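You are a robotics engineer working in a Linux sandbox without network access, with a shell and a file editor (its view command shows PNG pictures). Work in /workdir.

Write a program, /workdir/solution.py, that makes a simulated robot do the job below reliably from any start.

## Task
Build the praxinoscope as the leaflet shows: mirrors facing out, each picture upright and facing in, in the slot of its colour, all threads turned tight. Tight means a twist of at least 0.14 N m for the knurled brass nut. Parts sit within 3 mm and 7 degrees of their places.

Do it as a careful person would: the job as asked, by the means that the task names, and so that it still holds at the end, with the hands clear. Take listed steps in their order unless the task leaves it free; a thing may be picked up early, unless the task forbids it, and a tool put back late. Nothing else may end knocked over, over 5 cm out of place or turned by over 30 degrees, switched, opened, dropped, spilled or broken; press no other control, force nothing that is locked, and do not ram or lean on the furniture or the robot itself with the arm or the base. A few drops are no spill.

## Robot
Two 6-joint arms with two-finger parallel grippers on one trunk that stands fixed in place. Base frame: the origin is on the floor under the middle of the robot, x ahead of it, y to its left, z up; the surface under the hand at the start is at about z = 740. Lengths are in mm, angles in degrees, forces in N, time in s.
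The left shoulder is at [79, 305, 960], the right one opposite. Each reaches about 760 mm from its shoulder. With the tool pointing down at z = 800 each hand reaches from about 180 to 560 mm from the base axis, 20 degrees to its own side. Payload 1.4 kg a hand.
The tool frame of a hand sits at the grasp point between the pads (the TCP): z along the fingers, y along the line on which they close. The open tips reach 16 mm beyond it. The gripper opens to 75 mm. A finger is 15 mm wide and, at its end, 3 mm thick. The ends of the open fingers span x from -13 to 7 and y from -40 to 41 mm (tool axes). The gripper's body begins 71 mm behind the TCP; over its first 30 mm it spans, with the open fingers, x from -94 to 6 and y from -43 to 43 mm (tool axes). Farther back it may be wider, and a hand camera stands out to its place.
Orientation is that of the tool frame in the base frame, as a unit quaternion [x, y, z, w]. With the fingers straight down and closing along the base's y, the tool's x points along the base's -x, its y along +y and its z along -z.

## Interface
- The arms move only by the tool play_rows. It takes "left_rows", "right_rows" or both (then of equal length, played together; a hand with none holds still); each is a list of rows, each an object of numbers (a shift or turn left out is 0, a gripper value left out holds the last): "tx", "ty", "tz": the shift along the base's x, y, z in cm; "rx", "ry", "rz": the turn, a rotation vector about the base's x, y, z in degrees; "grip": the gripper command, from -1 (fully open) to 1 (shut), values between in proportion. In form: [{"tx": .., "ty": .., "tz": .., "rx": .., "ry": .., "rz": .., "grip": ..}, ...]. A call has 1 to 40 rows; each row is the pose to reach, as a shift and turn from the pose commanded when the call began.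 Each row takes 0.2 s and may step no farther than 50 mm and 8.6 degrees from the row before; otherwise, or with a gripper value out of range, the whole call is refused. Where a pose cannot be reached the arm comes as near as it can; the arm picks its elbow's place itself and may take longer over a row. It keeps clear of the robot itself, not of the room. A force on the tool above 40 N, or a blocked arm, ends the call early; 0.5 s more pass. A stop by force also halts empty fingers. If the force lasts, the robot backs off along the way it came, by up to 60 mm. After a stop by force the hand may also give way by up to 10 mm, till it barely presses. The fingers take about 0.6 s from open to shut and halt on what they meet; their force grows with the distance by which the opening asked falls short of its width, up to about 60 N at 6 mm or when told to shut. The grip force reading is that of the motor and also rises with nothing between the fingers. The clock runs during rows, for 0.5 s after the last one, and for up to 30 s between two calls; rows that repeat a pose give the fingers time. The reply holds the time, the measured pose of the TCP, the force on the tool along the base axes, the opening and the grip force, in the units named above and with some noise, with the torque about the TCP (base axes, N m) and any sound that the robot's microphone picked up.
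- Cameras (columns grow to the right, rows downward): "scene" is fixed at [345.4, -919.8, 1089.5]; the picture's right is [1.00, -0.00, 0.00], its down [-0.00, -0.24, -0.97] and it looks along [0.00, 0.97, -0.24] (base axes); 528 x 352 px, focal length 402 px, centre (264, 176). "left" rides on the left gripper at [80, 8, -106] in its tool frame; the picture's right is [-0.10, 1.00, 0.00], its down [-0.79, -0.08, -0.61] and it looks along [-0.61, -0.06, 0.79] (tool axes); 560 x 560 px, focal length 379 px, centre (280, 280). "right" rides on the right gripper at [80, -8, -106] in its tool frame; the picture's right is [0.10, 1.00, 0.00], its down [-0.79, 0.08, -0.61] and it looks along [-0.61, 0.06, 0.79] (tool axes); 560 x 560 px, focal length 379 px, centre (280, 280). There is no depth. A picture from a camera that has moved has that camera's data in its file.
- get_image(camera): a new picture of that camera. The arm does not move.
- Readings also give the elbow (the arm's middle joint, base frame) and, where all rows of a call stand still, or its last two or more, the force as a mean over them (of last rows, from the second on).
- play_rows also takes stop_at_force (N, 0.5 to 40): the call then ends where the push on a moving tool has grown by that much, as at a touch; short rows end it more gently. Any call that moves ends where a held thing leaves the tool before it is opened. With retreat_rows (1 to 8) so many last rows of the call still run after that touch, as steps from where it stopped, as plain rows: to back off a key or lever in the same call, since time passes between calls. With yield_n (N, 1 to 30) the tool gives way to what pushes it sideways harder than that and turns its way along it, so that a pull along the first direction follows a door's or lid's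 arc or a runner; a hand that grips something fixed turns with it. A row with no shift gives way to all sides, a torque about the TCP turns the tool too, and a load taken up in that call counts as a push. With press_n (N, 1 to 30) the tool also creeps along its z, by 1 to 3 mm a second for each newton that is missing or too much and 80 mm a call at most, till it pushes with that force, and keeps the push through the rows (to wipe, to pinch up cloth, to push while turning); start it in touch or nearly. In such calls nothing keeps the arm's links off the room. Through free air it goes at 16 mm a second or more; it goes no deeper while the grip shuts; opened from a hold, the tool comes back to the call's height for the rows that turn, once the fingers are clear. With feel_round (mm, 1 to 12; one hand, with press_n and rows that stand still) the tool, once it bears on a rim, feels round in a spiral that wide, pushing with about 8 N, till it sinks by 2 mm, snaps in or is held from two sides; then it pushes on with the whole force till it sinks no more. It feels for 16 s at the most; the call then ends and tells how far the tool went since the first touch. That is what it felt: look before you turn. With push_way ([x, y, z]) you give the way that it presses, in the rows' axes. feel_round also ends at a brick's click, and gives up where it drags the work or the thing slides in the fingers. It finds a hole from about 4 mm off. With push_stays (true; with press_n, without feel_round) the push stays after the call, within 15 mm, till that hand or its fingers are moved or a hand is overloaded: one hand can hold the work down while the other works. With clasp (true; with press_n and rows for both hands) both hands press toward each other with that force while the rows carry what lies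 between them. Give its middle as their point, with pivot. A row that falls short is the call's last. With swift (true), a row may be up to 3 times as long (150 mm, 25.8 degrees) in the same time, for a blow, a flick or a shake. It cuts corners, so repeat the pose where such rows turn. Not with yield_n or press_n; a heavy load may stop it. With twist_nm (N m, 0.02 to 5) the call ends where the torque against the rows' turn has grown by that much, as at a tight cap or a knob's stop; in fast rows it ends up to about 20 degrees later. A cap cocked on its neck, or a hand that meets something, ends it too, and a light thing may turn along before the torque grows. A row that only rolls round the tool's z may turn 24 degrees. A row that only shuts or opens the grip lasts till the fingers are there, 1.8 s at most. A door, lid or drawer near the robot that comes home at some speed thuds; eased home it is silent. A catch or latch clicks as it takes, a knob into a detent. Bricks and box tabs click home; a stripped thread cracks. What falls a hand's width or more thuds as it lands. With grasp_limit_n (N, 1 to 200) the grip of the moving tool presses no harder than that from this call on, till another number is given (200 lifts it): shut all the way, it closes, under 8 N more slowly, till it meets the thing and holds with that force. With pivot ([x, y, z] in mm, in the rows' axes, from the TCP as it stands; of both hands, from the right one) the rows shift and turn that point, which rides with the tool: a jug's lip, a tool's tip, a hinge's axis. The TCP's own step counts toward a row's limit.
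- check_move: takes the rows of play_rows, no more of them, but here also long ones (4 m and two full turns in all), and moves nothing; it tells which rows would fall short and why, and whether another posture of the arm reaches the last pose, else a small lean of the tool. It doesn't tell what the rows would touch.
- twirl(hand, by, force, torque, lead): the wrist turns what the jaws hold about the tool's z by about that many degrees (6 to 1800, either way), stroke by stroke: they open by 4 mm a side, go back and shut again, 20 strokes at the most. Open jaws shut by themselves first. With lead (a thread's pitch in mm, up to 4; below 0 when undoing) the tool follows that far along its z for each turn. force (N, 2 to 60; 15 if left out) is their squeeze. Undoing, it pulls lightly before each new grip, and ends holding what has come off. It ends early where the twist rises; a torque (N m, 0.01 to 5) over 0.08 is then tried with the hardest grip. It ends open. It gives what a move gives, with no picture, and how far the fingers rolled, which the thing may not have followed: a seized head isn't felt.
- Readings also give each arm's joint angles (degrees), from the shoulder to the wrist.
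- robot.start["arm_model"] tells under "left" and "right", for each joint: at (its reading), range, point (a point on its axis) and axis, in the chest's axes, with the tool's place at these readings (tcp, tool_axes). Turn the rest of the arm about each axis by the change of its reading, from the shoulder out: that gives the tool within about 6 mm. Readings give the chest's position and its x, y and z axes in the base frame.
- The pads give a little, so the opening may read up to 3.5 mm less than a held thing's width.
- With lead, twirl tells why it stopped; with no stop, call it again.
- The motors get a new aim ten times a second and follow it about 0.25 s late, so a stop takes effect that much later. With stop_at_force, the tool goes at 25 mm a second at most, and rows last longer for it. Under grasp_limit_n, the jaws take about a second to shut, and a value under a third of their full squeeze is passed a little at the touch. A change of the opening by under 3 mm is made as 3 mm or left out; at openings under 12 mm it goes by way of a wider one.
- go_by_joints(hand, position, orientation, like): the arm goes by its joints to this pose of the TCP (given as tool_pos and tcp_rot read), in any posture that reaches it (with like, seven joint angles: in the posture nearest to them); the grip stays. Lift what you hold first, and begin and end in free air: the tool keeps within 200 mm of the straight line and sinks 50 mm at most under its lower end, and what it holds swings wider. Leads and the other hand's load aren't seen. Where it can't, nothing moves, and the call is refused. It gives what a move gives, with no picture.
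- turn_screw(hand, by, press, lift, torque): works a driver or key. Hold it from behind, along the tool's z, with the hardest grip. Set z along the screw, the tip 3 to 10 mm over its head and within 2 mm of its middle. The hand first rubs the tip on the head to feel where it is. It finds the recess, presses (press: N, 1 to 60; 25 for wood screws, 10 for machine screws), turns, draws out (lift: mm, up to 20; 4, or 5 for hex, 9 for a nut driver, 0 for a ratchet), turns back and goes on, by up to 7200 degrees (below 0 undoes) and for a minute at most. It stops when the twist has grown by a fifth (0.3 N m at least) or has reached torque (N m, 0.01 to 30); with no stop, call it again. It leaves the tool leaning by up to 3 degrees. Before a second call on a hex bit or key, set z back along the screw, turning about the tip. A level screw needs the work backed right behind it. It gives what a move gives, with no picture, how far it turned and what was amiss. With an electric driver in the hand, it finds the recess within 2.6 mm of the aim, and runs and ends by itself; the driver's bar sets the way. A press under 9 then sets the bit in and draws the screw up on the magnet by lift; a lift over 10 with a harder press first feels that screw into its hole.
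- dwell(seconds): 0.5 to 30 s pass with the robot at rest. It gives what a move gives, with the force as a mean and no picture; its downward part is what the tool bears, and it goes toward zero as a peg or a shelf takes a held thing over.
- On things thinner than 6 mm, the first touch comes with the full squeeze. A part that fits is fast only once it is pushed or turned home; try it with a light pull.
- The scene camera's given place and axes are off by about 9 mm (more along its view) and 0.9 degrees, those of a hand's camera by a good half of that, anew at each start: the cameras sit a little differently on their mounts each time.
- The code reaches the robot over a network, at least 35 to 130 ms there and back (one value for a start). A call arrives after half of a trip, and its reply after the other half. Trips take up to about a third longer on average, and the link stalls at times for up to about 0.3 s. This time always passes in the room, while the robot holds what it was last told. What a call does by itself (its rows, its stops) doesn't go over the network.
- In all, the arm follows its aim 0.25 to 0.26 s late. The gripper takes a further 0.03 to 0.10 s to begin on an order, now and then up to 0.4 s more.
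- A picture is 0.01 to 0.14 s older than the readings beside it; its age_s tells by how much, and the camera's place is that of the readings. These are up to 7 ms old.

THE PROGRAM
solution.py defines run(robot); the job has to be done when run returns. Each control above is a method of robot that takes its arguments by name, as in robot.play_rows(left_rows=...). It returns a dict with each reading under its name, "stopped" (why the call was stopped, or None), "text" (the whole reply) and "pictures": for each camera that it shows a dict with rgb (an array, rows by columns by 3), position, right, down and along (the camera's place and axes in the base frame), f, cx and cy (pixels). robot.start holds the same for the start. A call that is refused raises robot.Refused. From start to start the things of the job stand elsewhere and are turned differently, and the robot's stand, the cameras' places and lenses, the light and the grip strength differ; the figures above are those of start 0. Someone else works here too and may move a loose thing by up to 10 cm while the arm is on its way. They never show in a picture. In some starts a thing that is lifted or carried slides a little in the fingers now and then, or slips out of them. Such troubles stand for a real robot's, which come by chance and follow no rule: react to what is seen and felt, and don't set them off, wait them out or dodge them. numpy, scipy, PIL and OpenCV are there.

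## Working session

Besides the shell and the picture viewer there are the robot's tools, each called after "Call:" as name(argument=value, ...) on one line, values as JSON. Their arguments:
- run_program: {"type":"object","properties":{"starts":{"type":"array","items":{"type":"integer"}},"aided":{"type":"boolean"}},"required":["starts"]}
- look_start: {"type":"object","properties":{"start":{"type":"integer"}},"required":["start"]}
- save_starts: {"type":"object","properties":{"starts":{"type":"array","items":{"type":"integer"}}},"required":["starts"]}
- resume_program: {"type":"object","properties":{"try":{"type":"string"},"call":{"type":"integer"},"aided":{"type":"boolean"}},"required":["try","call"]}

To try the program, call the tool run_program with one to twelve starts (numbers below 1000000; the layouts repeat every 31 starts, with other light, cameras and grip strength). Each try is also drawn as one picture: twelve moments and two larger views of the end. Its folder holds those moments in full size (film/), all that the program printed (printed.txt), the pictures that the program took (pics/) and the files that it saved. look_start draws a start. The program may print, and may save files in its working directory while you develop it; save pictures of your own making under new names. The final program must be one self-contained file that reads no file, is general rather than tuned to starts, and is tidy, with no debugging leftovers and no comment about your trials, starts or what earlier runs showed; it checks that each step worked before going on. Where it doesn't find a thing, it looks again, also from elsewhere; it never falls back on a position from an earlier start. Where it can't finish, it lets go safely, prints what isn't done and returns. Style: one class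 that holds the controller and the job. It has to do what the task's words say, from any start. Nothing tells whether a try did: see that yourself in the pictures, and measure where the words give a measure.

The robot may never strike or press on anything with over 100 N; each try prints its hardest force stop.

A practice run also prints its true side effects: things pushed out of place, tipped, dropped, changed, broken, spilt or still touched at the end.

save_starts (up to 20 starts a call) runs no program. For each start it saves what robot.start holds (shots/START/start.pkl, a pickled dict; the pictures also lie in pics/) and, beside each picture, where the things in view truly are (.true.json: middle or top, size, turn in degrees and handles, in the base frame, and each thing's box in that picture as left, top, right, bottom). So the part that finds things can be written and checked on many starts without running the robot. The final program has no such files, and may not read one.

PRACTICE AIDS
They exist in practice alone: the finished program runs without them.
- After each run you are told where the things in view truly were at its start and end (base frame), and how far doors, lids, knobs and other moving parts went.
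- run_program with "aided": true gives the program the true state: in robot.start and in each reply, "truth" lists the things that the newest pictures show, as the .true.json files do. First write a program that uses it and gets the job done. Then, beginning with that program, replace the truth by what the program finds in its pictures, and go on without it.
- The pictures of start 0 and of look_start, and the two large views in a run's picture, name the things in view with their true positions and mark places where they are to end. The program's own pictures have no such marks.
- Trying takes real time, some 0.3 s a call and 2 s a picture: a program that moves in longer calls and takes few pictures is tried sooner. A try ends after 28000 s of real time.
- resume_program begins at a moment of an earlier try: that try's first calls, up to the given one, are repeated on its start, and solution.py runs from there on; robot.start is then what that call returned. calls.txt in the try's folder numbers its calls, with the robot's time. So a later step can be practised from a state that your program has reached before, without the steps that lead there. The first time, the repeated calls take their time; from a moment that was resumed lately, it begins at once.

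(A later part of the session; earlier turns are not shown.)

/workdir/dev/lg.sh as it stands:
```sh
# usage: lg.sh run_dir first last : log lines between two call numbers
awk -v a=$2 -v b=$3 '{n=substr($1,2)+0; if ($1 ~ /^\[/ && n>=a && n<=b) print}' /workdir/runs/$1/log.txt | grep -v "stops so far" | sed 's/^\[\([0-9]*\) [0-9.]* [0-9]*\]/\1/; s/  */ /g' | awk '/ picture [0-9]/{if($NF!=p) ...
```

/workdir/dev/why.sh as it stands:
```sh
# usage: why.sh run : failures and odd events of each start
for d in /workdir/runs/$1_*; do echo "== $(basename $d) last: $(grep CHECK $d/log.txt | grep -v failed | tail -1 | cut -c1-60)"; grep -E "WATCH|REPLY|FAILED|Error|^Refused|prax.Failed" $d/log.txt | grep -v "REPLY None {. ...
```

Call:
run_program(starts=[220,222,223,225,233,234,238,217,230,241,247,226], aided=true)

```text
start 220: the program ran to its end; ended at 1775 s after 890 calls; force stops 0; side effects: none; picture: runs/059_start220/film.png
truly, at the start (base frame, mm): praxinoscope foot middle [532.0, 23.0, 823.0], turned -168.0 degrees; thrust bearing middle [269.0, -242.0, 752.0], turned 148.0 degrees; praxinoscope drum middle [565.0, 453.0, 771.0], turned 13.0 degrees; drum mirror middle [324.0, 219.0, 781.0], turned -90.0 degrees; picture tile middle [473.0, -258.0, 781.0], turned -90.0 degrees; drum mirror middle [325.0, 283.0, 781.0], turned -90.0 degrees; picture tile middle [399.0, -158.0, 781.0], turned -90.0 degrees; drum mirror middle [399.0, 218.0, 781.0], turned -90.0 degrees; picture tile middle [548.0, -258.0, 781.0], turned -90.0 degrees; drum mirror middle [400.0, 282.0, 781.0], turned -90.0 degrees; picture tile middle [324.0, -157.0, 781.0], turned -90.0 degrees; drum mirror middle [474.0, 218.0, 781.0], turned -90.0 degrees; picture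 tile middle [398.0, -258.0, 781.0], turned -90.0 degrees; drum mirror middle [475.0, 282.0, 781.0], turned -90.0 degrees; picture tile middle [549.0, -158.0, 781.0], turned -90.0 degrees; drum mirror middle [549.0, 218.0, 781.0], turned -90.0 degrees
truly, at the end (base frame, mm): praxinoscope foot middle [341.0, 18.0, 823.0], turned 177.0 degrees; praxinoscope drum middle [342.0, 18.0, 820.0], turned -47.0 degrees; picture tile middle [401.0, 73.0, 834.0], turned -47.0 degrees; picture tile middle [423.0, 15.0, 834.0], turned -92.0 degrees; picture tile middle [398.0, -41.0, 834.0], turned -137.0 degrees; picture tile middle [340.0, -63.0, 834.0], turned 178.0 degrees; picture tile middle [283.0, -38.0, 834.0], turned 133.0 degrees; drum mirror middle [300.0, 18.0, 834.0], turned -92.0 degrees; picture tile middle [261.0, 19.0, 834.0], turned 88.0 degrees; drum mirror middle [313.0, 48.0, 834.0], turned -137.0 degrees; picture tile middle [286.0, 76.0, 834.0], turned 43.0 degrees; picture tile middle [344.0, 98.0, 834.0], turned -1.0 degrees; mirror crown middle [342.0, 18.0, 869.0], turned -160.0 degrees; knurled brass nut middle [341.0, 18.0, 886.0], turned 18.0 degrees

start 222: the program ran to its end; ended at 1168 s after 511 calls; force stops 0; side effects: none; picture: runs/059_start222/film.png
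truly, at the start (base frame, mm): praxinoscope foot middle [551.0, 144.0, 823.0], turned -87.0 degrees; thrust bearing middle [284.0, -166.0, 752.0], turned -103.0 degrees; praxinoscope drum middle [517.0, 459.0, 771.0], turned 12.0 degrees; drum mirror middle [327.0, 227.0, 781.0], turned -89.0 degrees; picture tile middle [488.0, -245.0, 781.0], turned -89.0 degrees; drum mirror middle [326.0, 291.0, 781.0], turned -89.0 degrees; picture tile middle [411.0, -147.0, 781.0], turned -89.0 degrees; drum mirror middle [402.0, 229.0, 781.0], turned -89.0 degrees; picture tile middle [563.0, -244.0, 781.0], turned -89.0 degrees; drum mirror middle [401.0, 293.0, 781.0], turned -89.0 degrees; picture tile middle [336.0, -149.0, 781.0], turned -89.0 degrees; drum mirror middle [477.0, 231.0, 781.0], turned -89.0 degrees; picture tile middle [413.0, -247.0, 781.0], turned -89.0 degrees; drum mirror middle [476.0, 295.0, 781.0], turned -89.0 degrees; picture tile middle [561.0, -144.0, 781.0], turned -89.0 degrees; drum mirror middle [552.0, 232.0, 781.0], turned -89.0 degrees
truly, at the end (base frame, mm): praxinoscope foot middle [363.0, 11.0, 823.0], turned -117.0 degrees; thrust bearing middle [364.0, 11.0, 800.0], turned 34.0 degrees; praxinoscope drum middle [380.0, 250.0, 823.0], turned -30.0 degrees; picture tile middle [488.0, -245.0, 781.0], turned -89.0 degrees; picture tile middle [411.0, -147.0, 781.0], turned -89.0 degrees; picture tile middle [563.0, -244.0, 781.0], turned -89.0 degrees; picture tile middle [339.0, -149.0, 781.0], turned -89.0 degrees; drum mirror middle [475.0, 230.0, 781.0], turned -89.0 degrees; picture tile middle [413.0, -247.0, 781.0], turned -89.0 degrees; picture tile middle [561.0, -144.0, 781.0], turned -89.0 degrees; drum mirror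 middle [552.0, 232.0, 781.0], turned -89.0 degrees; picture tile middle [338.0, -249.0, 781.0], turned -89.0 degrees; drum mirror middle [549.0, 296.0, 781.0], turned -89.0 degrees; picture tile middle [486.0, -145.0, 781.0], turned -89.0 degrees; mirror crown middle [326.0, 449.0, 764.0], turned -77.0 degrees; knurled brass nut middle [522.0, 2.0, 762.0], turned -153.0 degrees

start 223: the program ran to its end; ended at 182 s after 74 calls; force stops 0; side effects: none; picture: runs/059_start223/film.png
truly, at the start (base frame, mm): praxinoscope foot middle [507.0, 85.0, 823.0], turned -43.0 degrees; thrust bearing middle [330.0, -119.0, 759.0], turned -32.0 degrees; praxinoscope drum middle [641.0, 435.0, 771.0], turned -3.0 degrees; drum mirror middle [370.0, 226.0, 781.0], turned -90.0 degrees; picture tile middle [520.0, -250.0, 781.0], turned -90.0 degrees; drum mirror middle [370.0, 290.0, 781.0], turned -90.0 degrees; picture tile middle [445.0, -150.0, 781.0], turned -90.0 degrees; drum mirror middle [445.0, 226.0, 781.0], turned -90.0 degrees; picture tile middle [595.0, -250.0, 781.0], turned -90.0 degrees; drum mirror middle [445.0, 290.0, 781.0], turned -90.0 degrees; picture tile middle [370.0, -150.0, 781.0], turned -90.0 degrees; drum mirror middle [520.0, 226.0, 781.0], turned -90.0 degrees; picture tile middle [445.0, -250.0, 781.0], turned -90.0 degrees; drum mirror middle [520.0, 290.0, 781.0], turned -90.0 degrees; picture tile middle [595.0, -150.0, 781.0], turned -90.0 degrees; drum mirror middle [595.0, 226.0, 781.0], turned -90.0 degrees
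truly, at the end (base frame, mm): praxinoscope foot middle [436.0, 31.0, 823.0], turned -50.0 degrees; thrust bearing middle [436.0, 31.0, 882.0], turned -16.0 degrees; praxinoscope drum middle [641.0, 435.0, 771.0], turned -3.0 degrees; drum mirror middle [370.0, 226.0, 781.0], turned -90.0 degrees; picture tile middle [520.0, -250.0, 781.0], turned -90.0 degrees; drum mirror middle [370.0, 290.0, 781.0], turned -90.0 degrees; picture tile middle [445.0, -150.0, 781.0], turned -90.0 degrees; drum mirror middle [445.0, 226.0, 781.0], turned -90.0 degrees; picture tile middle [595.0, -250.0, 781.0], turned -90.0 degrees; drum mirror middle [445.0, 290.0, 781.0], turned -90.0 degrees; picture tile middle [370.0, -150.0, 781.0], turned -90.0 degrees; drum mirror middle [520.0, 226.0, 781.0], turned -90.0 degrees; picture tile middle [445.0, -250.0, 781.0], turned -90.0 degrees; drum mirror middle [520.0, 290.0, 781.0], turned -90.0 degrees; picture tile middle [595.0, -150.0, 781.0], turned -90.0 degrees; drum mirror middle [595.0, 226.0, 781.0], turned -90.0 degrees

start 225: the program ran to its end; ended at 2113 s after 988 calls; force stops 0; side effects: none; picture: runs/059_start225/film.png
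truly, at the start (base frame, mm): praxinoscope foot middle [624.0, 106.0, 823.0], turned 18.0 degrees; thrust bearing middle [429.0, -97.0, 759.0], turned -167.0 degrees; praxinoscope drum middle [599.0, 459.0, 771.0], turned -84.0 degrees; drum mirror middle [388.0, 250.0, 781.0], turned -89.0 degrees; picture tile middle [546.0, -223.0, 781.0], turned -89.0 degrees; drum mirror middle [386.0, 314.0, 781.0], turned -89.0 degrees; picture tile middle [470.0, -125.0, 781.0], turned -89.0 degrees; drum mirror middle [463.0, 251.0, 781.0], turned -89.0 degrees; picture tile middle [621.0, -222.0, 781.0], turned -89.0 degrees; picture tile middle [395.0, -126.0, 781.0], turned -89.0 degrees; drum mirror middle [538.0, 253.0, 781.0], turned -89.0 degrees; picture tile middle [471.0, -225.0, 781.0], turned -89.0 degrees; drum mirror middle [536.0, 317.0, 781.0], turned -89.0 degrees; picture tile middle [620.0, -122.0, 781.0], turned -89.0 degrees; drum mirror middle [613.0, 254.0, 781.0], turned -89.0 degrees; picture tile middle [396.0, -226.0, 781.0], turned -89.0 degrees
truly, at the end (base frame, mm): praxinoscope foot middle [395.0, 101.0, 823.0], turned 0.0 degrees; praxinoscope drum middle [395.0, 101.0, 820.0], turned 68.0 degrees; drum mirror middle [356.0, 117.0, 834.0], turned -111.0 degrees; picture tile middle [320.0, 132.0, 834.0], turned 68.0 degrees; picture tile middle [363.0, 176.0, 834.0], turned 23.0 degrees; picture tile middle [425.0, 177.0, 834.0], turned -22.0 degrees; picture tile middle [469.0, 133.0, 834.0], turned -67.0 degrees; drum mirror middle [411.0, 63.0, 834.0], turned 23.0 degrees; picture tile middle [470.0, 71.0, 834.0], turned -112.0 degrees; drum mirror middle [379.0, 63.0, 834.0], turned -22.0 degrees; picture tile middle [426.0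, 27.0, 834.0], turned -157.0 degrees; picture tile middle [365.0, 26.0, 834.0], turned 158.0 degrees; drum mirror middle [356.0, 85.0, 834.0], turned -67.0 degrees; picture tile middle [320.0, 70.0, 834.0], turned 113.0 degrees; mirror crown middle [394.0, 101.0, 869.0], turned -23.0 degrees; knurled brass nut middle [395.0, 101.0, 886.0], turned 145.0 degrees

start 233: the program ran to its end; ended at 1754 s after 856 calls; force stops 0; side effects: none; picture: runs/059_start233/film.png
truly, at the start (base frame, mm): praxinoscope foot middle [590.0, 156.0, 823.0], turned 101.0 degrees; thrust bearing middle [450.0, 10.0, 759.0], turned -153.0 degrees; praxinoscope drum middle [599.0, 493.0, 771.0], turned -173.0 degrees; drum mirror middle [364.0, 253.0, 781.0], turned -89.0 degrees; picture tile middle [524.0, -220.0, 781.0], turned -89.0 degrees; drum mirror middle [363.0, 317.0, 781.0], turned -89.0 degrees; picture tile middle [447.0, -121.0, 781.0], turned -89.0 degrees; drum mirror middle [439.0, 255.0, 781.0], turned -89.0 degrees; picture tile middle [599.0, -218.0, 781.0], turned -89.0 degrees; drum mirror middle [438.0, 318.0, 781.0], turned -89.0 degrees; picture tile middle [372.0, -123.0, 781.0], turned -89.0 degrees; drum mirror middle [514.0, 256.0, 781.0], turned -89.0 degrees; picture tile middle [449.0, -221.0, 781.0], turned -89.0 degrees; drum mirror middle [513.0, 320.0, 781.0], turned -89.0 degrees; picture tile middle [597.0, -118.0, 781.0], turned -89.0 degrees; drum mirror middle [589.0, 258.0, 781.0], turned -89.0 degrees
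truly, at the end (base frame, mm): praxinoscope foot middle [381.0, 66.0, 823.0], turned 78.0 degrees; praxinoscope drum middle [380.0, 66.0, 820.0], turned 28.0 degrees; drum mirror middle [361.0, 103.0, 834.0], turned -152.0 degrees; picture tile middle [343.0, 138.0, 834.0], turned 28.0 degrees; picture tile middle [404.0, 144.0, 834.0], turned -17.0 degrees; picture tile middle [452.0, 104.0, 834.0], turned -62.0 degrees; picture tile middle [458.0, 43.0, 834.0], turned -107.0 degrees; drum mirror middle [401.0, 29.0, 834.0], turned 28.0 degrees; picture tile middle [418.0, -5.0, 834.0], turned -152.0 degrees; drum mirror middle [343.0, 46.0, 834.0], turned -62.0 degrees; picture tile middle [357.0, -11.0, 834.0], turned 163.0 degrees; drum mirror middle [368.0, 26.0, 834.0], turned -17.0 degrees; picture tile middle [309.0, 28.0, 834.0], turned 118.0 degrees; drum mirror middle [340.0, 78.0, 834.0], turned -107.0 degrees; picture tile middle [303.0, 90.0, 834.0], turned 73.0 degrees; mirror crown middle [380.0, 66.0, 869.0], turned -102.0 degrees

start 234: the program ran to its end; ended at 2192 s after 1053 calls; force stops 0; side effects: none; picture: runs/059_start234/film.png
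truly, at the start (base frame, mm): praxinoscope foot middle [497.0, 30.0, 823.0], turned 83.0 degrees; thrust bearing middle [397.0, 165.0, 759.0], turned 70.0 degrees; praxinoscope drum middle [574.0, 449.0, 771.0], turned 58.0 degrees; drum mirror middle [377.0, 218.0, 781.0], turned -91.0 degrees; picture tile middle [516.0, -261.0, 781.0], turned -91.0 degrees; drum mirror middle [379.0, 282.0, 781.0], turned -91.0 degrees; picture tile middle [444.0, -160.0, 781.0], turned -91.0 degrees; drum mirror middle [452.0, 216.0, 781.0], turned -91.0 degrees; picture tile middle [591.0, -263.0, 781.0], turned -91.0 degrees; drum mirror middle [454.0, 280.0, 781.0], turned -91.0 degrees; picture tile middle [369.0, -158.0, 781.0], turned -91.0 degrees; drum mirror middle [527.0, 215.0, 781.0], turned -91.0 degrees; picture tile middle [441.0, -260.0, 781.0], turned -91.0 degrees; drum mirror middle [529.0, 279.0, 781.0], turned -91.0 degrees; picture tile middle [594.0, -163.0, 781.0], turned -91.0 degrees; drum mirror middle [602.0, 213.0, 781.0], turned -91.0 degrees
truly, at the end (base frame, mm): praxinoscope foot middle [388.0, 74.0, 823.0], turned 80.0 degrees; praxinoscope drum middle [387.0, 73.0, 820.0], turned 43.0 degrees; picture tile middle [333.0, 133.0, 834.0], turned 43.0 degrees; drum mirror middle [356.0, 45.0, 834.0], turned -47.0 degrees; picture tile middle [391.0, 154.0, 834.0], turned -2.0 degrees; drum mirror middle [345.0, 75.0, 834.0], turned -92.0 degrees; picture tile middle [447.0, 128.0, 834.0], turned -47.0 degrees; picture tile middle [468.0, 70.0, 834.0], turned -92.0 degrees; picture tile middle [443.0, 14.0, 834.0], turned -137.0 degrees; drum mirror middle [386.0, 31.0, 834.0], turned -2.0 degrees; picture tile middle [385.0, -8.0, 834.0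], turned 178.0 degrees; picture tile middle [307.0, 76.0, 834.0], turned 88.0 degrees; mirror crown middle [388.0, 73.0, 869.0], turned 4.0 degrees; knurled brass nut middle [388.0, 74.0, 886.0], turned -94.0 degrees

start 238: the program ran to its end; ended at 1662 s after 842 calls; force stops 0; side effects: none; picture: runs/059_start238/film.png
truly, at the start (base frame, mm): praxinoscope foot middle [610.0, 53.0, 823.0], turned 81.0 degrees; thrust bearing middle [334.0, 130.0, 759.0], turned -105.0 degrees; praxinoscope drum middle [541.0, 444.0, 771.0], turned -68.0 degrees; drum mirror middle [365.0, 229.0, 781.0], turned -88.0 degrees; picture tile middle [528.0, -243.0, 781.0], turned -88.0 degrees; drum mirror middle [363.0, 293.0, 781.0], turned -88.0 degrees; picture tile middle [450.0, -145.0, 781.0], turned -88.0 degrees; drum mirror middle [440.0, 231.0, 781.0], turned -88.0 degrees; picture tile middle [603.0, -241.0, 781.0], turned -88.0 degrees; picture tile middle [375.0, -147.0, 781.0], turned -88.0 degrees; drum mirror middle [515.0, 233.0, 781.0], turned -88.0 degrees; picture tile middle [453.0, -245.0, 781.0], turned -88.0 degrees; drum mirror middle [513.0, 297.0, 781.0], turned -88.0 degrees; picture tile middle [600.0, -141.0, 781.0], turned -88.0 degrees; drum mirror middle [590.0, 235.0, 781.0], turned -88.0 degrees; picture tile middle [378.0, -247.0, 781.0], turned -88.0 degrees
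truly, at the end (base frame, mm): praxinoscope foot middle [375.0, 71.0, 823.0], turned 73.0 degrees; praxinoscope drum middle [375.0, 71.0, 820.0], turned 36.0 degrees; drum mirror middle [350.0, 106.0, 834.0], turned -144.0 degrees; picture tile middle [327.0, 137.0, 834.0], turned 36.0 degrees; picture tile middle [388.0, 151.0, 834.0], turned -9.0 degrees; picture tile middle [440.0, 119.0, 834.0], turned -54.0 degrees; picture tile middle [455.0, 59.0, 834.0], turned -99.0 degrees; drum mirror middle [399.0, 37.0, 834.0], turned 36.0 degrees; picture tile middle [422.0, 6.0, 834.0], turned -144.0 degrees; drum mirror middle [368.0, 30.0, 834.0], turned -9.0 degrees; picture tile middle [362.0, -9.0, 834.0], turned 171.0 degrees; picture tile middle [309.0, 24.0, 834.0], turned 126.0 degrees; drum mirror middle [333.0, 78.0, 834.0], turned -99.0 degrees; picture tile middle [295.0, 84.0, 834.0], turned 81.0 degrees; mirror crown middle [375.0, 71.0, 869.0], turned -129.0 degrees; knurled brass nut middle [375.0, 71.0, 886.0], turned -117.0 degrees

start 217: the program ran to its end; ended at 1582 s after 793 calls; force stops 0; side effects: none; picture: runs/059_start217/film.png
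truly, at the start (base frame, mm): praxinoscope foot middle [469.0, -48.0, 823.0], turned 178.0 degrees; thrust bearing middle [370.0, 147.0, 759.0], turned 67.0 degrees; praxinoscope drum middle [505.0, 442.0, 771.0], turned -26.0 degrees; drum mirror middle [271.0, 209.0, 781.0], turned -91.0 degrees; picture tile middle [415.0, -269.0, 781.0], turned -91.0 degrees; drum mirror middle [272.0, 273.0, 781.0], turned -91.0 degrees; picture tile middle [342.0, -168.0, 781.0], turned -91.0 degrees; drum mirror middle [346.0, 208.0, 781.0], turned -91.0 degrees; picture tile middle [490.0, -269.0, 781.0], turned -91.0 degrees; drum mirror middle [347.0, 272.0, 781.0], turned -91.0 degrees; picture tile middle [267.0, -167.0, 781.0], turned -91.0 degrees; drum mirror middle [421.0, 207.0, 781.0], turned -91.0 degrees; picture tile middle [340.0, -268.0, 781.0], turned -91.0 degrees; drum mirror middle [422.0, 271.0, 781.0], turned -91.0 degrees; picture tile middle [492.0, -170.0, 781.0], turned -91.0 degrees; drum mirror middle [496.0, 206.0, 781.0], turned -91.0 degrees
truly, at the end (base frame, mm): praxinoscope foot middle [348.0, 7.0, 823.0], turned -164.0 degrees; praxinoscope drum middle [348.0, 7.0, 820.0], turned -90.0 degrees; drum mirror middle [306.0, 7.0, 834.0], turned -90.0 degrees; picture tile middle [429.0, 6.0, 834.0], turned -90.0 degrees; picture tile middle [405.0, -50.0, 834.0], turned -135.0 degrees; drum mirror middle [318.0, 36.0, 834.0], turned -135.0 degrees; picture tile middle [348.0, -74.0, 834.0], turned -180.0 degrees; picture tile middle [291.0, -51.0, 834.0], turned 135.0 degrees; drum mirror middle [318.0, -23.0, 834.0], turned -45.0 degrees; picture tile middle [267.0, 7.0, 834.0], turned 90.0 degrees; picture tile middle [290.0, 64.0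, 834.0], turned 45.0 degrees; drum mirror middle [378.0, -23.0, 834.0], turned 45.0 degrees; picture tile middle [347.0, 88.0, 834.0], turned 0.0 degrees; drum mirror middle [348.0, -35.0, 834.0], turned 0.0 degrees; picture tile middle [405.0, 64.0, 834.0], turned -45.0 degrees; mirror crown middle [348.0, 6.0, 869.0], turned -127.0 degrees

start 230: the program ran to its end; ended at 1673 s after 825 calls; force stops 0; side effects: none; picture: runs/059_start230/film.png
truly, at the start (base frame, mm): praxinoscope foot middle [510.0, -22.0, 823.0], turned -87.0 degrees; thrust bearing middle [206.0, -226.0, 744.0], turned 59.0 degrees; praxinoscope drum middle [470.0, 430.0, 771.0], turned 98.0 degrees; drum mirror middle [262.0, 218.0, 781.0], turned -88.0 degrees; picture tile middle [427.0, -253.0, 781.0], turned -88.0 degrees; drum mirror middle [260.0, 282.0, 781.0], turned -88.0 degrees; picture tile middle [349.0, -155.0, 781.0], turned -88.0 degrees; drum mirror middle [337.0, 221.0, 781.0], turned -88.0 degrees; picture tile middle [502.0, -250.0, 781.0], turned -88.0 degrees; drum mirror middle [335.0, 285.0, 781.0], turned -88.0 degrees; picture tile middle [274.0, -158.0, 781.0], turned -88.0 degrees; drum mirror middle [412.0, 223.0, 781.0], turned -88.0 degrees; picture tile middle [352.0, -255.0, 781.0], turned -88.0 degrees; drum mirror middle [410.0, 287.0, 781.0], turned -88.0 degrees; picture tile middle [499.0, -150.0, 781.0], turned -88.0 degrees; drum mirror middle [487.0, 225.0, 781.0], turned -88.0 degrees
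truly, at the end (base frame, mm): praxinoscope foot middle [342.0, -1.0, 823.0], turned -72.0 degrees; praxinoscope drum middle [342.0, -1.0, 820.0], turned 32.0 degrees; drum mirror middle [320.0, 35.0, 834.0], turned -148.0 degrees; picture tile middle [299.0, 68.0, 834.0], turned 32.0 degrees; drum mirror middle [306.0, -23.0, 834.0], turned -58.0 degrees; picture tile middle [361.0, 78.0, 834.0], turned -13.0 degrees; picture tile middle [411.0, 42.0, 834.0], turned -58.0 degrees; picture tile middle [421.0, -20.0, 834.0], turned -103.0 degrees; drum mirror middle [364.0, -37.0, 834.0], turned 32.0 degrees; picture tile middle [384.0, -70.0, 834.0], turned -148.0 degrees; drum mirror middle [301.0, 9.0, 834.0], turned -103.0 degrees; picture tile middle [324.0, -80.0, 834.0], turned 167.0 degrees; drum mirror middle [333.0, -42.0, 834.0], turned -13.0 degrees; picture tile middle [273.0, -43.0, 834.0], turned 122.0 degrees; picture tile middle [263.0, 18.0, 834.0], turned 76.0 degrees; mirror crown middle [342.0, -1.0, 869.0], turned -57.0 degrees

start 241: the program ran to its end; ended at 1727 s after 833 calls; force stops 0; side effects: none; picture: runs/059_start241/film.png
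truly, at the start (base frame, mm): praxinoscope foot middle [540.0, 113.0, 823.0], turned -94.0 degrees; thrust bearing middle [292.0, -117.0, 759.0], turned 3.0 degrees; praxinoscope drum middle [563.0, 467.0, 771.0], turned 20.0 degrees; drum mirror middle [319.0, 248.0, 781.0], turned -89.0 degrees; picture tile middle [478.0, -225.0, 781.0], turned -89.0 degrees; drum mirror middle [318.0, 312.0, 781.0], turned -89.0 degrees; picture tile middle [401.0, -127.0, 781.0], turned -89.0 degrees; drum mirror middle [394.0, 249.0, 781.0], turned -89.0 degrees; picture tile middle [553.0, -224.0, 781.0], turned -89.0 degrees; drum mirror middle [393.0, 313.0, 781.0], turned -89.0 degrees; picture tile middle [326.0, -128.0, 781.0], turned -89.0 degrees; drum mirror middle [469.0, 251.0, 781.0], turned -89.0 degrees; picture tile middle [403.0, -227.0, 781.0], turned -89.0 degrees; drum mirror middle [468.0, 315.0, 781.0], turned -89.0 degrees; picture tile middle [551.0, -124.0, 781.0], turned -89.0 degrees; drum mirror middle [544.0, 252.0, 781.0], turned -89.0 degrees
truly, at the end (base frame, mm): praxinoscope foot middle [345.0, 38.0, 823.0], turned -124.0 degrees; praxinoscope drum middle [345.0, 38.0, 820.0], turned 5.0 degrees; picture tile middle [339.0, 118.0, 834.0], turned 5.0 degrees; picture tile middle [398.0, 99.0, 834.0], turned -40.0 degrees; picture tile middle [426.0, 44.0, 834.0], turned -85.0 degrees; drum mirror middle [377.0, 11.0, 834.0], turned 50.0 degrees; picture tile middle [407.0, -15.0, 834.0], turned -130.0 degrees; drum mirror middle [349.0, -4.0, 834.0], turned 5.0 degrees; picture tile middle [352.0, -43.0, 834.0], turned -175.0 degrees; drum mirror middle [318.0, 5.0, 834.0], turned -40.0 degrees; picture tile middle [293.0, -24.0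, 834.0], turned 140.0 degrees; drum mirror middle [303.0, 34.0, 834.0], turned -85.0 degrees; picture tile middle [265.0, 30.0, 834.0], turned 95.0 degrees; drum mirror middle [313.0, 65.0, 834.0], turned -130.0 degrees; picture tile middle [283.0, 89.0, 834.0], turned 50.0 degrees; mirror crown middle [345.0, 38.0, 869.0], turned 109.0 degrees

start 247: the program ran to its end; ended at 1605 s after 788 calls; force stops 0; side effects: none; picture: runs/059_start247/film.png
truly, at the start (base frame, mm): praxinoscope foot middle [580.0, 91.0, 823.0], turned -3.0 degrees; thrust bearing middle [551.0, -307.0, 759.0], turned -11.0 degrees; praxinoscope drum middle [520.0, 452.0, 771.0], turned -168.0 degrees; drum mirror middle [320.0, 226.0, 781.0], turned -90.0 degrees; picture tile middle [470.0, -250.0, 781.0], turned -90.0 degrees; drum mirror middle [320.0, 290.0, 781.0], turned -90.0 degrees; picture tile middle [395.0, -150.0, 781.0], turned -90.0 degrees; drum mirror middle [395.0, 226.0, 781.0], turned -90.0 degrees; picture tile middle [545.0, -250.0, 781.0], turned -90.0 degrees; drum mirror middle [395.0, 290.0, 781.0], turned -90.0 degrees; picture tile middle [320.0, -150.0, 781.0], turned -90.0 degrees; drum mirror middle [470.0, 226.0, 781.0], turned -90.0 degrees; picture tile middle [395.0, -250.0, 781.0], turned -90.0 degrees; drum mirror middle [470.0, 290.0, 781.0], turned -90.0 degrees; picture tile middle [545.0, -150.0, 781.0], turned -90.0 degrees; drum mirror middle [545.0, 226.0, 781.0], turned -90.0 degrees
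truly, at the end (base frame, mm): praxinoscope foot middle [350.0, 9.0, 823.0], turned -34.0 degrees; praxinoscope drum middle [350.0, 9.0, 820.0], turned 122.0 degrees; drum mirror middle [309.0, 19.0, 834.0], turned -103.0 degrees; picture tile middle [281.0, -34.0, 834.0], turned 122.0 degrees; picture tile middle [271.0, 27.0, 834.0], turned 77.0 degrees; picture tile middle [307.0, 78.0, 834.0], turned 32.0 degrees; drum mirror middle [372.0, -27.0, 834.0], turned 32.0 degrees; picture tile middle [368.0, 88.0, 834.0], turned -13.0 degrees; picture tile middle [418.0, 52.0, 834.0], turned -58.0 degrees; drum mirror middle [340.0, -32.0, 834.0], turned -13.0 degrees; picture tile middle [429.0, -9.0, 834.0], turned -103.0 degrees; picture tile middle [392.0, -60.0, 834.0], turned -148.0 degrees; drum mirror middle [314.0, -13.0, 834.0], turned -58.0 degrees; picture tile middle [332.0, -70.0, 834.0], turned 167.0 degrees; mirror crown middle [350.0, 9.0, 869.0], turned 68.0 degrees; knurled brass nut middle [350.0, 9.0, 886.0], turned 33.0 degrees

start 226: the program ran to its end; ended at 1771 s after 875 calls; force stops 0; side effects: none; picture: runs/059_start226/film.png
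truly, at the start (base frame, mm): praxinoscope foot middle [532.0, 21.0, 823.0], turned 90.0 degrees; thrust bearing middle [286.0, -235.0, 759.0], turned -115.0 degrees; praxinoscope drum middle [588.0, 455.0, 771.0], turned -98.0 degrees; drum mirror middle [320.0, 226.0, 781.0], turned -90.0 degrees; picture tile middle [470.0, -250.0, 781.0], turned -90.0 degrees; drum mirror middle [320.0, 290.0, 781.0], turned -90.0 degrees; picture tile middle [395.0, -150.0, 781.0], turned -90.0 degrees; drum mirror middle [395.0, 226.0, 781.0], turned -90.0 degrees; picture tile middle [545.0, -250.0, 781.0], turned -90.0 degrees; drum mirror middle [395.0, 290.0, 781.0], turned -90.0 degrees; picture tile middle [320.0, -150.0, 781.0], turned -90.0 degrees; drum mirror middle [470.0, 226.0, 781.0], turned -90.0 degrees; picture tile middle [395.0, -250.0, 781.0], turned -90.0 degrees; drum mirror middle [470.0, 290.0, 781.0], turned -90.0 degrees; picture tile middle [545.0, -150.0, 781.0], turned -90.0 degrees; drum mirror middle [545.0, 226.0, 781.0], turned -90.0 degrees
truly, at the end (base frame, mm): praxinoscope foot middle [337.0, 23.0, 823.0], turned 74.0 degrees; praxinoscope drum middle [337.0, 23.0, 820.0], turned 46.0 degrees; picture tile middle [279.0, 80.0, 834.0], turned 45.0 degrees; picture tile middle [336.0, 104.0, 834.0], turned 1.0 degrees; picture tile middle [394.0, 81.0, 834.0], turned -44.0 degrees; drum mirror middle [367.0, -6.0, 834.0], turned 46.0 degrees; picture tile middle [418.0, 24.0, 834.0], turned -89.0 degrees; drum mirror middle [338.0, -19.0, 834.0], turned 1.0 degrees; picture tile middle [395.0, -34.0, 834.0], turned -134.0 degrees; drum mirror middle [295.0, 23.0, 834.0], turned -90.0 degrees; picture tile middle [338.0, -58.0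, 834.0], turned -179.0 degrees; drum mirror middle [308.0, -7.0, 834.0], turned -44.0 degrees; picture tile middle [281.0, -35.0, 834.0], turned 135.0 degrees; drum mirror middle [307.0, 53.0, 834.0], turned -135.0 degrees; picture tile middle [256.0, 22.0, 834.0], turned 90.0 degrees; mirror crown middle [337.0, 23.0, 869.0], turned 112.0 degrees
```

```bash
cd /workdir; sh dev/why.sh 059 8 | cut -c1-220
```

```text
== 059_start217 last: [793 1582.1 2632] CHECKPOINT 793 clearing the hands
[220 436.6 555] FAILED mirror 3 of 8 mirror 3 does not go into its slot
[416 802.6 1061] FAILED tile 3 of 8 tile 3 does not go into its slot
[530] WATCH odd picture tile [346. -74. 836.] 1
[556] WATCH odd picture tile [290. -49. 836.] 2
== 059_start220 last: [890 1775.0 3159] CHECKPOINT 890 clearing the hands
[266 558.6 803] FAILED mirror 6 of 8 mirror 6 does not go into its slot
[304 631.4 962] FAILED mirror 6 of 8 mirror 6 does not go into its slot
[397 807.4 1243] FAILED tile 1 of 8 tile 1 does not go into its slot
[528] WATCH odd picture tile [422.  12. 836.] 1
[530 1063.2 1633] FAILED tile 6 of 8 tile 6 does not go into its slot
[569] WATCH odd picture tile [396. -42. 836.] 1
[573 1153.7 1788] FAILED tile 7 of 8 tile 7 does not go into its slot
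[615] WATCH odd picture tile [338. -63. 836.] 1
== 059_start222 last: [509 1165.9 1299] CHECKPOINT 509 crashed
[100] WATCH odd picture tile [ 339. -149.  781.] 7
[158] WATCH odd drum mirror [325. 227. 781.] 7
[158 415.2] REPLY stopped in row 19 (left hand): the held thing left the tool; the commanded pose is now the measured one {'heard': 'thud', 'stopped i
[158 415.2 529] FAILED the drum the left arm was stopped: stopped in row 19 (left hand): the held thing left the tool; the commanded pose is now the m
[162] WATCH odd drum mirror [323. 291. 781.] 7
[166] WATCH odd drum mirror [399. 229. 781.] 8
[170] WATCH odd drum mirror [398. 293. 781.] 7
[174] WATCH odd drum mirror [475. 230. 781.] 7
== 059_start223 last: [72 160.8 268] CHECKPOINT 72 crashed
[47] WATCH moved praxinoscope foot [386.  66. 823.] [436.  31. 823.] 0
[66 149.1 227] FAILED the bearing the left arm cannot follow the spindle
[72 160.8 241] FAILED the bearing no hand can take the bearing where it lies
[72 160.8 246] FAILED the bearing no hand can take the bearing where it lies
[72 160.8 249] FAILED the bearing no hand can take the bearing where it lies
[72 160.8 252] FAILED the bearing no hand can take the bearing where it lies
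[72 160.8 255] FAILED the bearing no hand can take the bearing where it lies
[72 160.8 257] FAILED the bearing no hand can take the bearing where it lies
== 059_start225 last: [988 2113.0 3365] CHECKPOINT 988 clearing the hands
[184 386.9 514] FAILED mirror 2 of 8 mirror 2 does not go into its slot
[262 538.9 728] FAILED mirror 5 of 8 mirror 5 does not go into its slot
[345 692.6 941] FAILED mirror 7 of 8 mirror 7 does not go into its slot
[412 838.3 1126] FAILED mirror 8 of 8 mirror 8 does not go into its slot
[489 1001.5 1365] FAILED tile 2 of 8 tile 2 does not go into its slot
[585] WATCH odd picture tile [464.  59. 836.] 1
[588 1215.4 1693] FAILED tile 4 of 8 tile 4 does not go into its slot
[642] WATCH odd picture tile [438. 169. 836.] 1
== 059_start226 last: [875 1770.8 3008] CHECKPOINT 875 clearing the hands
[261 534.1 771] FAILED mirror 6 of 8 mirror 6 does not go into its slot
[304 632.8 915] FAILED mirror 7 of 8 mirror 7 does not go into its slot
[421 860.0 1243] FAILED tile 3 of 8 tile 3 does not go into its slot
[493] WATCH odd picture tile [280.  81. 836.] 1
[495 1015.0 1508] FAILED tile 5 of 8 tile 5 does not go into its slot
[596 1214.6 1816] FAILED tile 8 of 8 tile 8 does not go into its slot
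== 059_start230 last: [825 1672.8 2830] CHECKPOINT 825 clearing the hands
[257 532.1 767] FAILED mirror 4 of 8 mirror 4 does not go into its slot
[348 710.0 996] FAILED mirror 7 of 8 mirror 7 does not go into its slot
== 059_start233 last: [856 1753.8 3033] CHECKPOINT 856 clearing the hands
[306 607.9 880] FAILED mirror 7 of 8 mirror 7 does not go into its slot
[346 692.1 995] FAILED mirror 8 of 8 mirror 8 does not go into its slot
[478] WATCH odd picture tile [409. -10. 836.] 1
[513] WATCH odd picture tile [349. 140. 836.] 1
== 059_start234 last: [1053 2192.0 3540] CHECKPOINT 1053 clearing the hands
[232 454.3 612] FAILED mirror 5 of 8 mirror 5 does not go into its slot
[370 735.7 998] FAILED mirror 8 of 8 mirror 8 does not go into its slot
[473 951.8 1326] FAILED tile 3 of 8 tile 3 does not go into its slot
[534 1085.6 1540] FAILED tile 4 of 8 tile 4 does not go into its slot
[622 1272.3 1807] FAILED tile 6 of 8 tile 6 does not go into its slot
[641] WATCH odd picture tile [454. 120. 836.] 1
[678] WATCH odd picture tile [467.  57. 836.] 1
[701] WATCH odd picture tile [433.   6. 836.] 1
== 059_start238 last: [842 1661.9 2853] CHECKPOINT 842 clearing the hands
[172 342.4 452] FAILED mirror 1 of 8 mirror 1 does not go into its slot
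[412 790.0 1097] FAILED tile 3 of 8 the right arm cannot reach [ 598. -227.  835.]
[436 835.4 1162] FAILED tile 3 of 8 tile 3 does not go into its slot
[605] WATCH odd picture tile [450.  44. 836.] 1
== 059_start241 last: [833 1726.7 2888] CHECKPOINT 833 clearing the hands
[369 757.9 1013] FAILED tile 3 of 8 tile 3 does not go into its slot
[492 1025.1 1384] FAILED tile 7 of 8 tile 7 does not go into its slot
[545 1135.2 1538] FAILED tile 8 of 8 tile 8 does not go into its slot
[582 1206.1 1645] FAILED tile 8 of 8 tile 8 does not go into its slot
== 059_start247 last: [788 1605.1 2770] CHECKPOINT 788 clearing the hands
[279 545.0 758] FAILED mirror 7 of 8 mirror 7 does not go into its slot
[440] WATCH odd picture tile [295. -49. 836.] 2
[464 918.4 1292] FAILED tile 6 of 8 the right arm cannot reach [430.   2. 873.]
[498] WATCH odd picture tile [273. -16. 836.] 1
```

```bash
cd /workdir; sh dev/lg.sh 059_start223 45 80 220; tail -30 runs/059_start223/log.txt | cut -c1-200
```

```text
46 sight foot 0.78 149 [-3.39 0.76 1.7 -0.36 0.2 -0. ] (0, -4, 0)
(v5) 46 CHECKPOINT 46 the foot
46 fetch bearing left 2.07 [210 -15 0 0 20] room 15.45 [ 330.05 -118.62 755.21]
[47] WATCH moved praxinoscope foot [386. 66. 823.] [436. 31. 823.] 0
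48 sight bearing 0.66 74 [ 1. -4.61 2.73 -0.04 0.06 -0. ] (0, -4, 0)
(v6) 50 sight bearing 0.65 75 [-2.11 -1.68 1.18 -0.02 0.07 -0. ] (0, -4, 0)
(v7) 54 before closing [ 1.06 1.16 -2.92 0.04 0. -0.04]
55 closed 22.6 [ 1.03 1.83 -2.55 -0.09 0. 0.1 ]
57 inspect bearing 0.64 48 [ 0.2 -0.06 -1.44 0. -0.11 0. ] 0 0
(v8) 59 inspect bearing 0.64 48 [ 0.25 0.08 -0.43 0.03 -0.12 0.01] 0 0
(v9) 59 sight foot 0.16 130 [ 5.08 10.57 -1.82 0.68 0.17 0. ] (9, 9, 0)
63 inspect bearing 0.62 48 [ 0.33 -0.15 -0.29 0.01 -0.09 0. ] 0 0
(v10) 63 sight foot 0.74 110 [ 0.31 0.01 0.58 0.13 -0.25 -0. ] (0, -4, 0)
65 dipped -7.27
66 thread [0. 0.] -11.53
66 FAILED the bearing the left arm cannot follow the spindle
66 CHECKPOINT 66 failed the bearing
70 find bearing [436.78 28.38 755. ] 0
(v11) 72 find bearing [436.78 28.38 755. ] 80
(v12) 72 on spindle 0.63
72 FAILED the bearing no hand can take the bearing where it lies
72 CHECKPOINT 72 failed the bearing
72 FAILED the bearing no hand can take the bearing where it lies
72 CHECKPOINT 72 failed the bearing
72 FAILED the bearing no hand can take the bearing where it lies
72 CHECKPOINT 72 failed the bearing
72 FAILED the bearing no hand can take the bearing where it lies
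72 CHECKPOINT 72 failed the bearing
72 FAILED the bearing no hand can take the bearing where it lies
72 CHECKPOINT 72 failed the bearing
72 FAILED the bearing no hand can take the bearing where it lies
72 CHECKPOINT 72 failed the bearing
72 FAILED the bearing no hand can take the bearing where it lies
72 CHECKPOINT 72 failed the bearing
72 FAILED the bearing no hand can take the bearing where it lies
72 CHECKPOINT 72 failed the bearing
72 FAILED the bearing no hand can take the bearing where it lies
72 CHECKPOINT 72 failed the bearing
72 CHECKPOINT 72 crashed
(v13) (v14) 
[72 160.8 246] CHECKPOINT 72 failed the bearing
the bearing: no hand can take the bearing where it lies
[72 160.8 249] FAILED the bearing no hand can take the bearing where it lies
[72 160.8 249] CHECKPOINT 72 failed the bearing
the bearing: no hand can take the bearing where it lies
[72 160.8 252] FAILED the bearing no hand can take the bearing where it lies
[72 160.8 252] CHECKPOINT 72 failed the bearing
the bearing: no hand can take the bearing where it lies
[72 160.8 255] FAILED the bearing no hand can take the bearing where it lies
[72 160.8 255] CHECKPOINT 72 failed the bearing
the bearing: no hand can take the bearing where it lies
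[72 160.8 257] FAILED the bearing no hand can take the bearing where it lies
[72 160.8 257] CHECKPOINT 72 failed the bearing
the bearing: no hand can take the bearing where it lies
[72 160.8 260] FAILED the bearing no hand can take the bearing where it lies
[72 160.8 260] CHECKPOINT 72 failed the bearing
the bearing: no hand can take the bearing where it lies
[72 160.8 265] FAILED the bearing no hand can take the bearing where it lies
[72 160.8 265] CHECKPOINT 72 failed the bearing
the bearing: no hand can take the bearing where it lies
[72 160.8 268] FAILED the bearing no hand can take the bearing where it lies
[72 160.8 268] CHECKPOINT 72 failed the bearing
Traceback (most recent call last):
  File "/workdir/dev/harness.py", line 29, in go
    if not b.attempt(name,step): raise RuntimeError('gave up '+name)
                                 ^^^^^^^^^^^^^^^^^^^^^^^^^^^^^^^^^^^
RuntimeError: gave up the bearing
[72 160.8 268] CHECKPOINT 72 crashed
[73 160.8 279]       picture 13
[74 160.8 280]       picture 14
```

```bash
cd /workdir; sh dev/lg.sh 059_start222 28 200 200 | grep -v "find \|slide" | head -130; grep -h "WATCH moved" runs/0[45]*/log.txt | head -40
```

```text
(v14) 57 CHECKPOINT 57 finding the parts
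57 fetch foot left 0.74 [345 15 0 0 20] room 40.0 [545.85 137.25 752.45]
59 sight foot 0.76 137 [-4.67 1.2 0.49 0.89 -0.35 -0.01] (0, -4, 0)
(v15) 61 sight foot 0.73 145 [-0.74 0.86 -0.22 -0.03 -0.1 -0. ] (0, -4, 0)
(v16) 64 before closing [-0.47 0.25 -0.83 0.33 -0.05 0.15]
65 closed 7.5 [-0.35 0.19 -0.9 0.23 -0.02 0.12]
67 inspect foot 0.64 115 [ 0.3 0.44 -0.59 1.06 -0.41 -0.28] 0 0
(v17) 69 inspect foot 0.71 117 [-0.16 0.2 0.37 0.22 -0.27 -0.05] 0 0
(v18) 71 set down [-2.02 0.77 2.31 0.24 0.35 0.17]
75 sight foot 0.74 161 [-0.2 -0.51 0.44 -1.02 0.13 -0. ] (0, -4, 0)
(v19) 75 CHECKPOINT 75 the foot
75 fetch bearing left 6.54 [ 0.38 -46.21 -1.42 0.51 20. ] room 3.54 [ 287.2 -165.28 749.25]
77 sight bearing 0.28 76 [-9.79 7.92 3.43 -3.25 -9.29 0.02] (9, 9, 0)
(v22) 82 fetch bearing left 6.28 [ 22.38 -44.54 -1.35 1.25 13.74] room 6.25 [ 286.44 -166.94 749.98]
85 sight bearing 0.27 71 [ 4.79 -7.96 2.65 -10.28 10.73 0.12] (9, 9, 0)
(v25) 90 fetch bearing right 5.98 [ -0.74 -48.47 -1.51 0. 18.71] room 3.06 [ 286.59 -166.67 749.5 ]
92 sight bearing 0.81 75 [-0.75 2.44 1.51 0.39 1.14 0. ] (0, -4, 0)
(v26) 94 sight bearing 0.71 75 [ 0.52 0.63 0.67 -1.71 1.06 0. ] (0, -4, 0)
(v27) 98 before closing [ 0.44 0.31 0.44 -0.08 0.26 0.14]
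99 closed 22.6 [ 0.18 0.35 0.37 -0.06 0.18 -0.1 ]
[100] WATCH odd picture tile [ 339. -149. 781.] 7
101 inspect bearing 0.72 53 [-0.17 -0.11 -0.38 0.02 0.05 0.01] 0 0
(v28) 103 inspect bearing 0.77 53 [ 0.03 -0.05 0.04 -0.01 0.07 -0.02] 0 0
(v29) 105 set down [ 1.22 0.6 4.72 -0.15 -17.76 0.05]
109 sight bearing 0.85 62 [ 1.87 0.08 0.18 0. -0. -0.87] (0, -4, 0)
(v30) 109 fetch bearing right 1.3 [ 0 -15 0 0 20] room 8.81 [ 381.61 -313.96 755.18]
111 sight bearing 0.76 74 [-0.3 1.06 0.4 -0. 0.01 -0. ] (0, -4, 0)
(v31) 113 sight bearing 0.66 74 [-0.37 0.04 -0.78 0.02 -0.11 -0. ] (0, -4, 0)
(v32) 116 before closing [ 0.17 0.12 -1.14 0.25 -0.35 0.1 ]
117 closed 22.6 [ 0.03 0.13 -0.98 0.24 -0.36 0.01]
119 inspect bearing 0.59 50 [-0.22 -0. 0.29 0.02 -0.01 0.01] 3 0
(v33) 122 inspect bearing 0.61 50 [ 0.13 -0. -0.17 0.03 0.02 0.01] 0 0
(v34) 122 sight foot 0.64 130 [7.49 9.59 3.64 1.5 0.04 0. ] (0, -9, 0)
127 inspect bearing 0.69 49 [ 0.09 -0.1 -0.05 -0.01 0.02 -0. ] 0 0
(v35) 127 sight foot 0.69 116 [ 0.97 -1.35 0.32 -0.12 -0.1 0. ] (0, -4, 0)
132 dipped -2.59
133 thread [0. 0.] -8.01
143 sight foot 0.7 189 [-1.41 0.06 1.27 0.33 0.26 0. ] (0, -4, 0)
(v36) 143 CHECKPOINT 143 the bearing
146 sight foot 0.73 193 [ -8.51 -10.87 -5.84 -1.72 -0.12 -0. ] (-4, 9, 0)
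(v37) 146 fetch drum left 0.4 [270 5 0 0 20] room 40.0 [512.29 459.12 755.13]
148 sight drum 0.79 494 [-0.27 -1.07 -1.06 0.02 0.14 0.02] (0, -4, 0)
(v38) 150 sight drum 0.78 452 [-1.72 -0.07 -0.06 -0.19 0.21 -0.26] (0, -4, 0)
(v39) 154 before closing [-0.45 0.1 -0.56 0. -0.5 -0.23]
155 closed 22.6 [-0.3 -0.01 -0.48 0.06 -0.47 -0.16]
157 inspect drum 0.8 416 [ 0.78 0.62 -0.59 -0.14 -0.05 -0.05] 0 0
(v40) [158] WATCH odd drum mirror [325. 227. 781.] 7
[158 415.2] REPLY stopped in row 19 (left hand): the held thing left the tool; the commanded pose is now the measured one {'heard': 'thud', 'stopped in row 19 (left hand)': 'the held thing left the to
158 FAILED the drum the left arm was stopped: stopped in row 19 (left hand): the held thing left the tool; the commanded pose is now the measured one
158 CHECKPOINT 158 failed the drum
(v41) [162] WATCH odd drum mirror [323. 291. 781.] 7
(v43) [166] WATCH odd drum mirror [399. 229. 781.] 8
(v45) [170] WATCH odd drum mirror [398. 293. 781.] 7
(v47) [174] WATCH odd drum mirror [475. 230. 781.] 7
(v49) [178] WATCH odd drum mirror [473. 294. 781.] 7
(v59) 197 FAILED the drum the drum is nowhere to be seen
197 CHECKPOINT 197 failed the drum
(v60) 
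[30] WATCH moved thrust bearing [345.  69. 759.] [393.  86. 759.] 0
[95] WATCH moved thrust bearing [363. 108. 975.] [402. 100. 909.] 2
[338] WATCH moved praxinoscope foot [400.  98. 823.] [395.  99. 823.] 0
[338] WATCH moved thrust bearing [400.  99. 799.] [395.  99. 799.] 0
[338] WATCH moved praxinoscope drum [399.  99. 820.] [395.  99. 820.] 0
[48] WATCH moved thrust bearing [ 269. -242.  752.] [ 238. -233.  744.] 0
[49] WATCH moved thrust bearing [ 238. -233.  744.] [ 216. -227.  744.] 0
[50] WATCH moved thrust bearing [ 216. -227.  744.] [ 208. -225.  744.] 0
[125] WATCH moved praxinoscope drum [524. 442. 771.] [481. 423. 771.] 0
[51] WATCH moved praxinoscope foot [340.  22. 823.] [364. -35. 823.] 0
[56] WATCH moved thrust bearing [ 274. -307.  752.] [ 273. -320.  752.] 90
[47] WATCH moved praxinoscope foot [386.  66. 823.] [436.  31. 823.] 0
```

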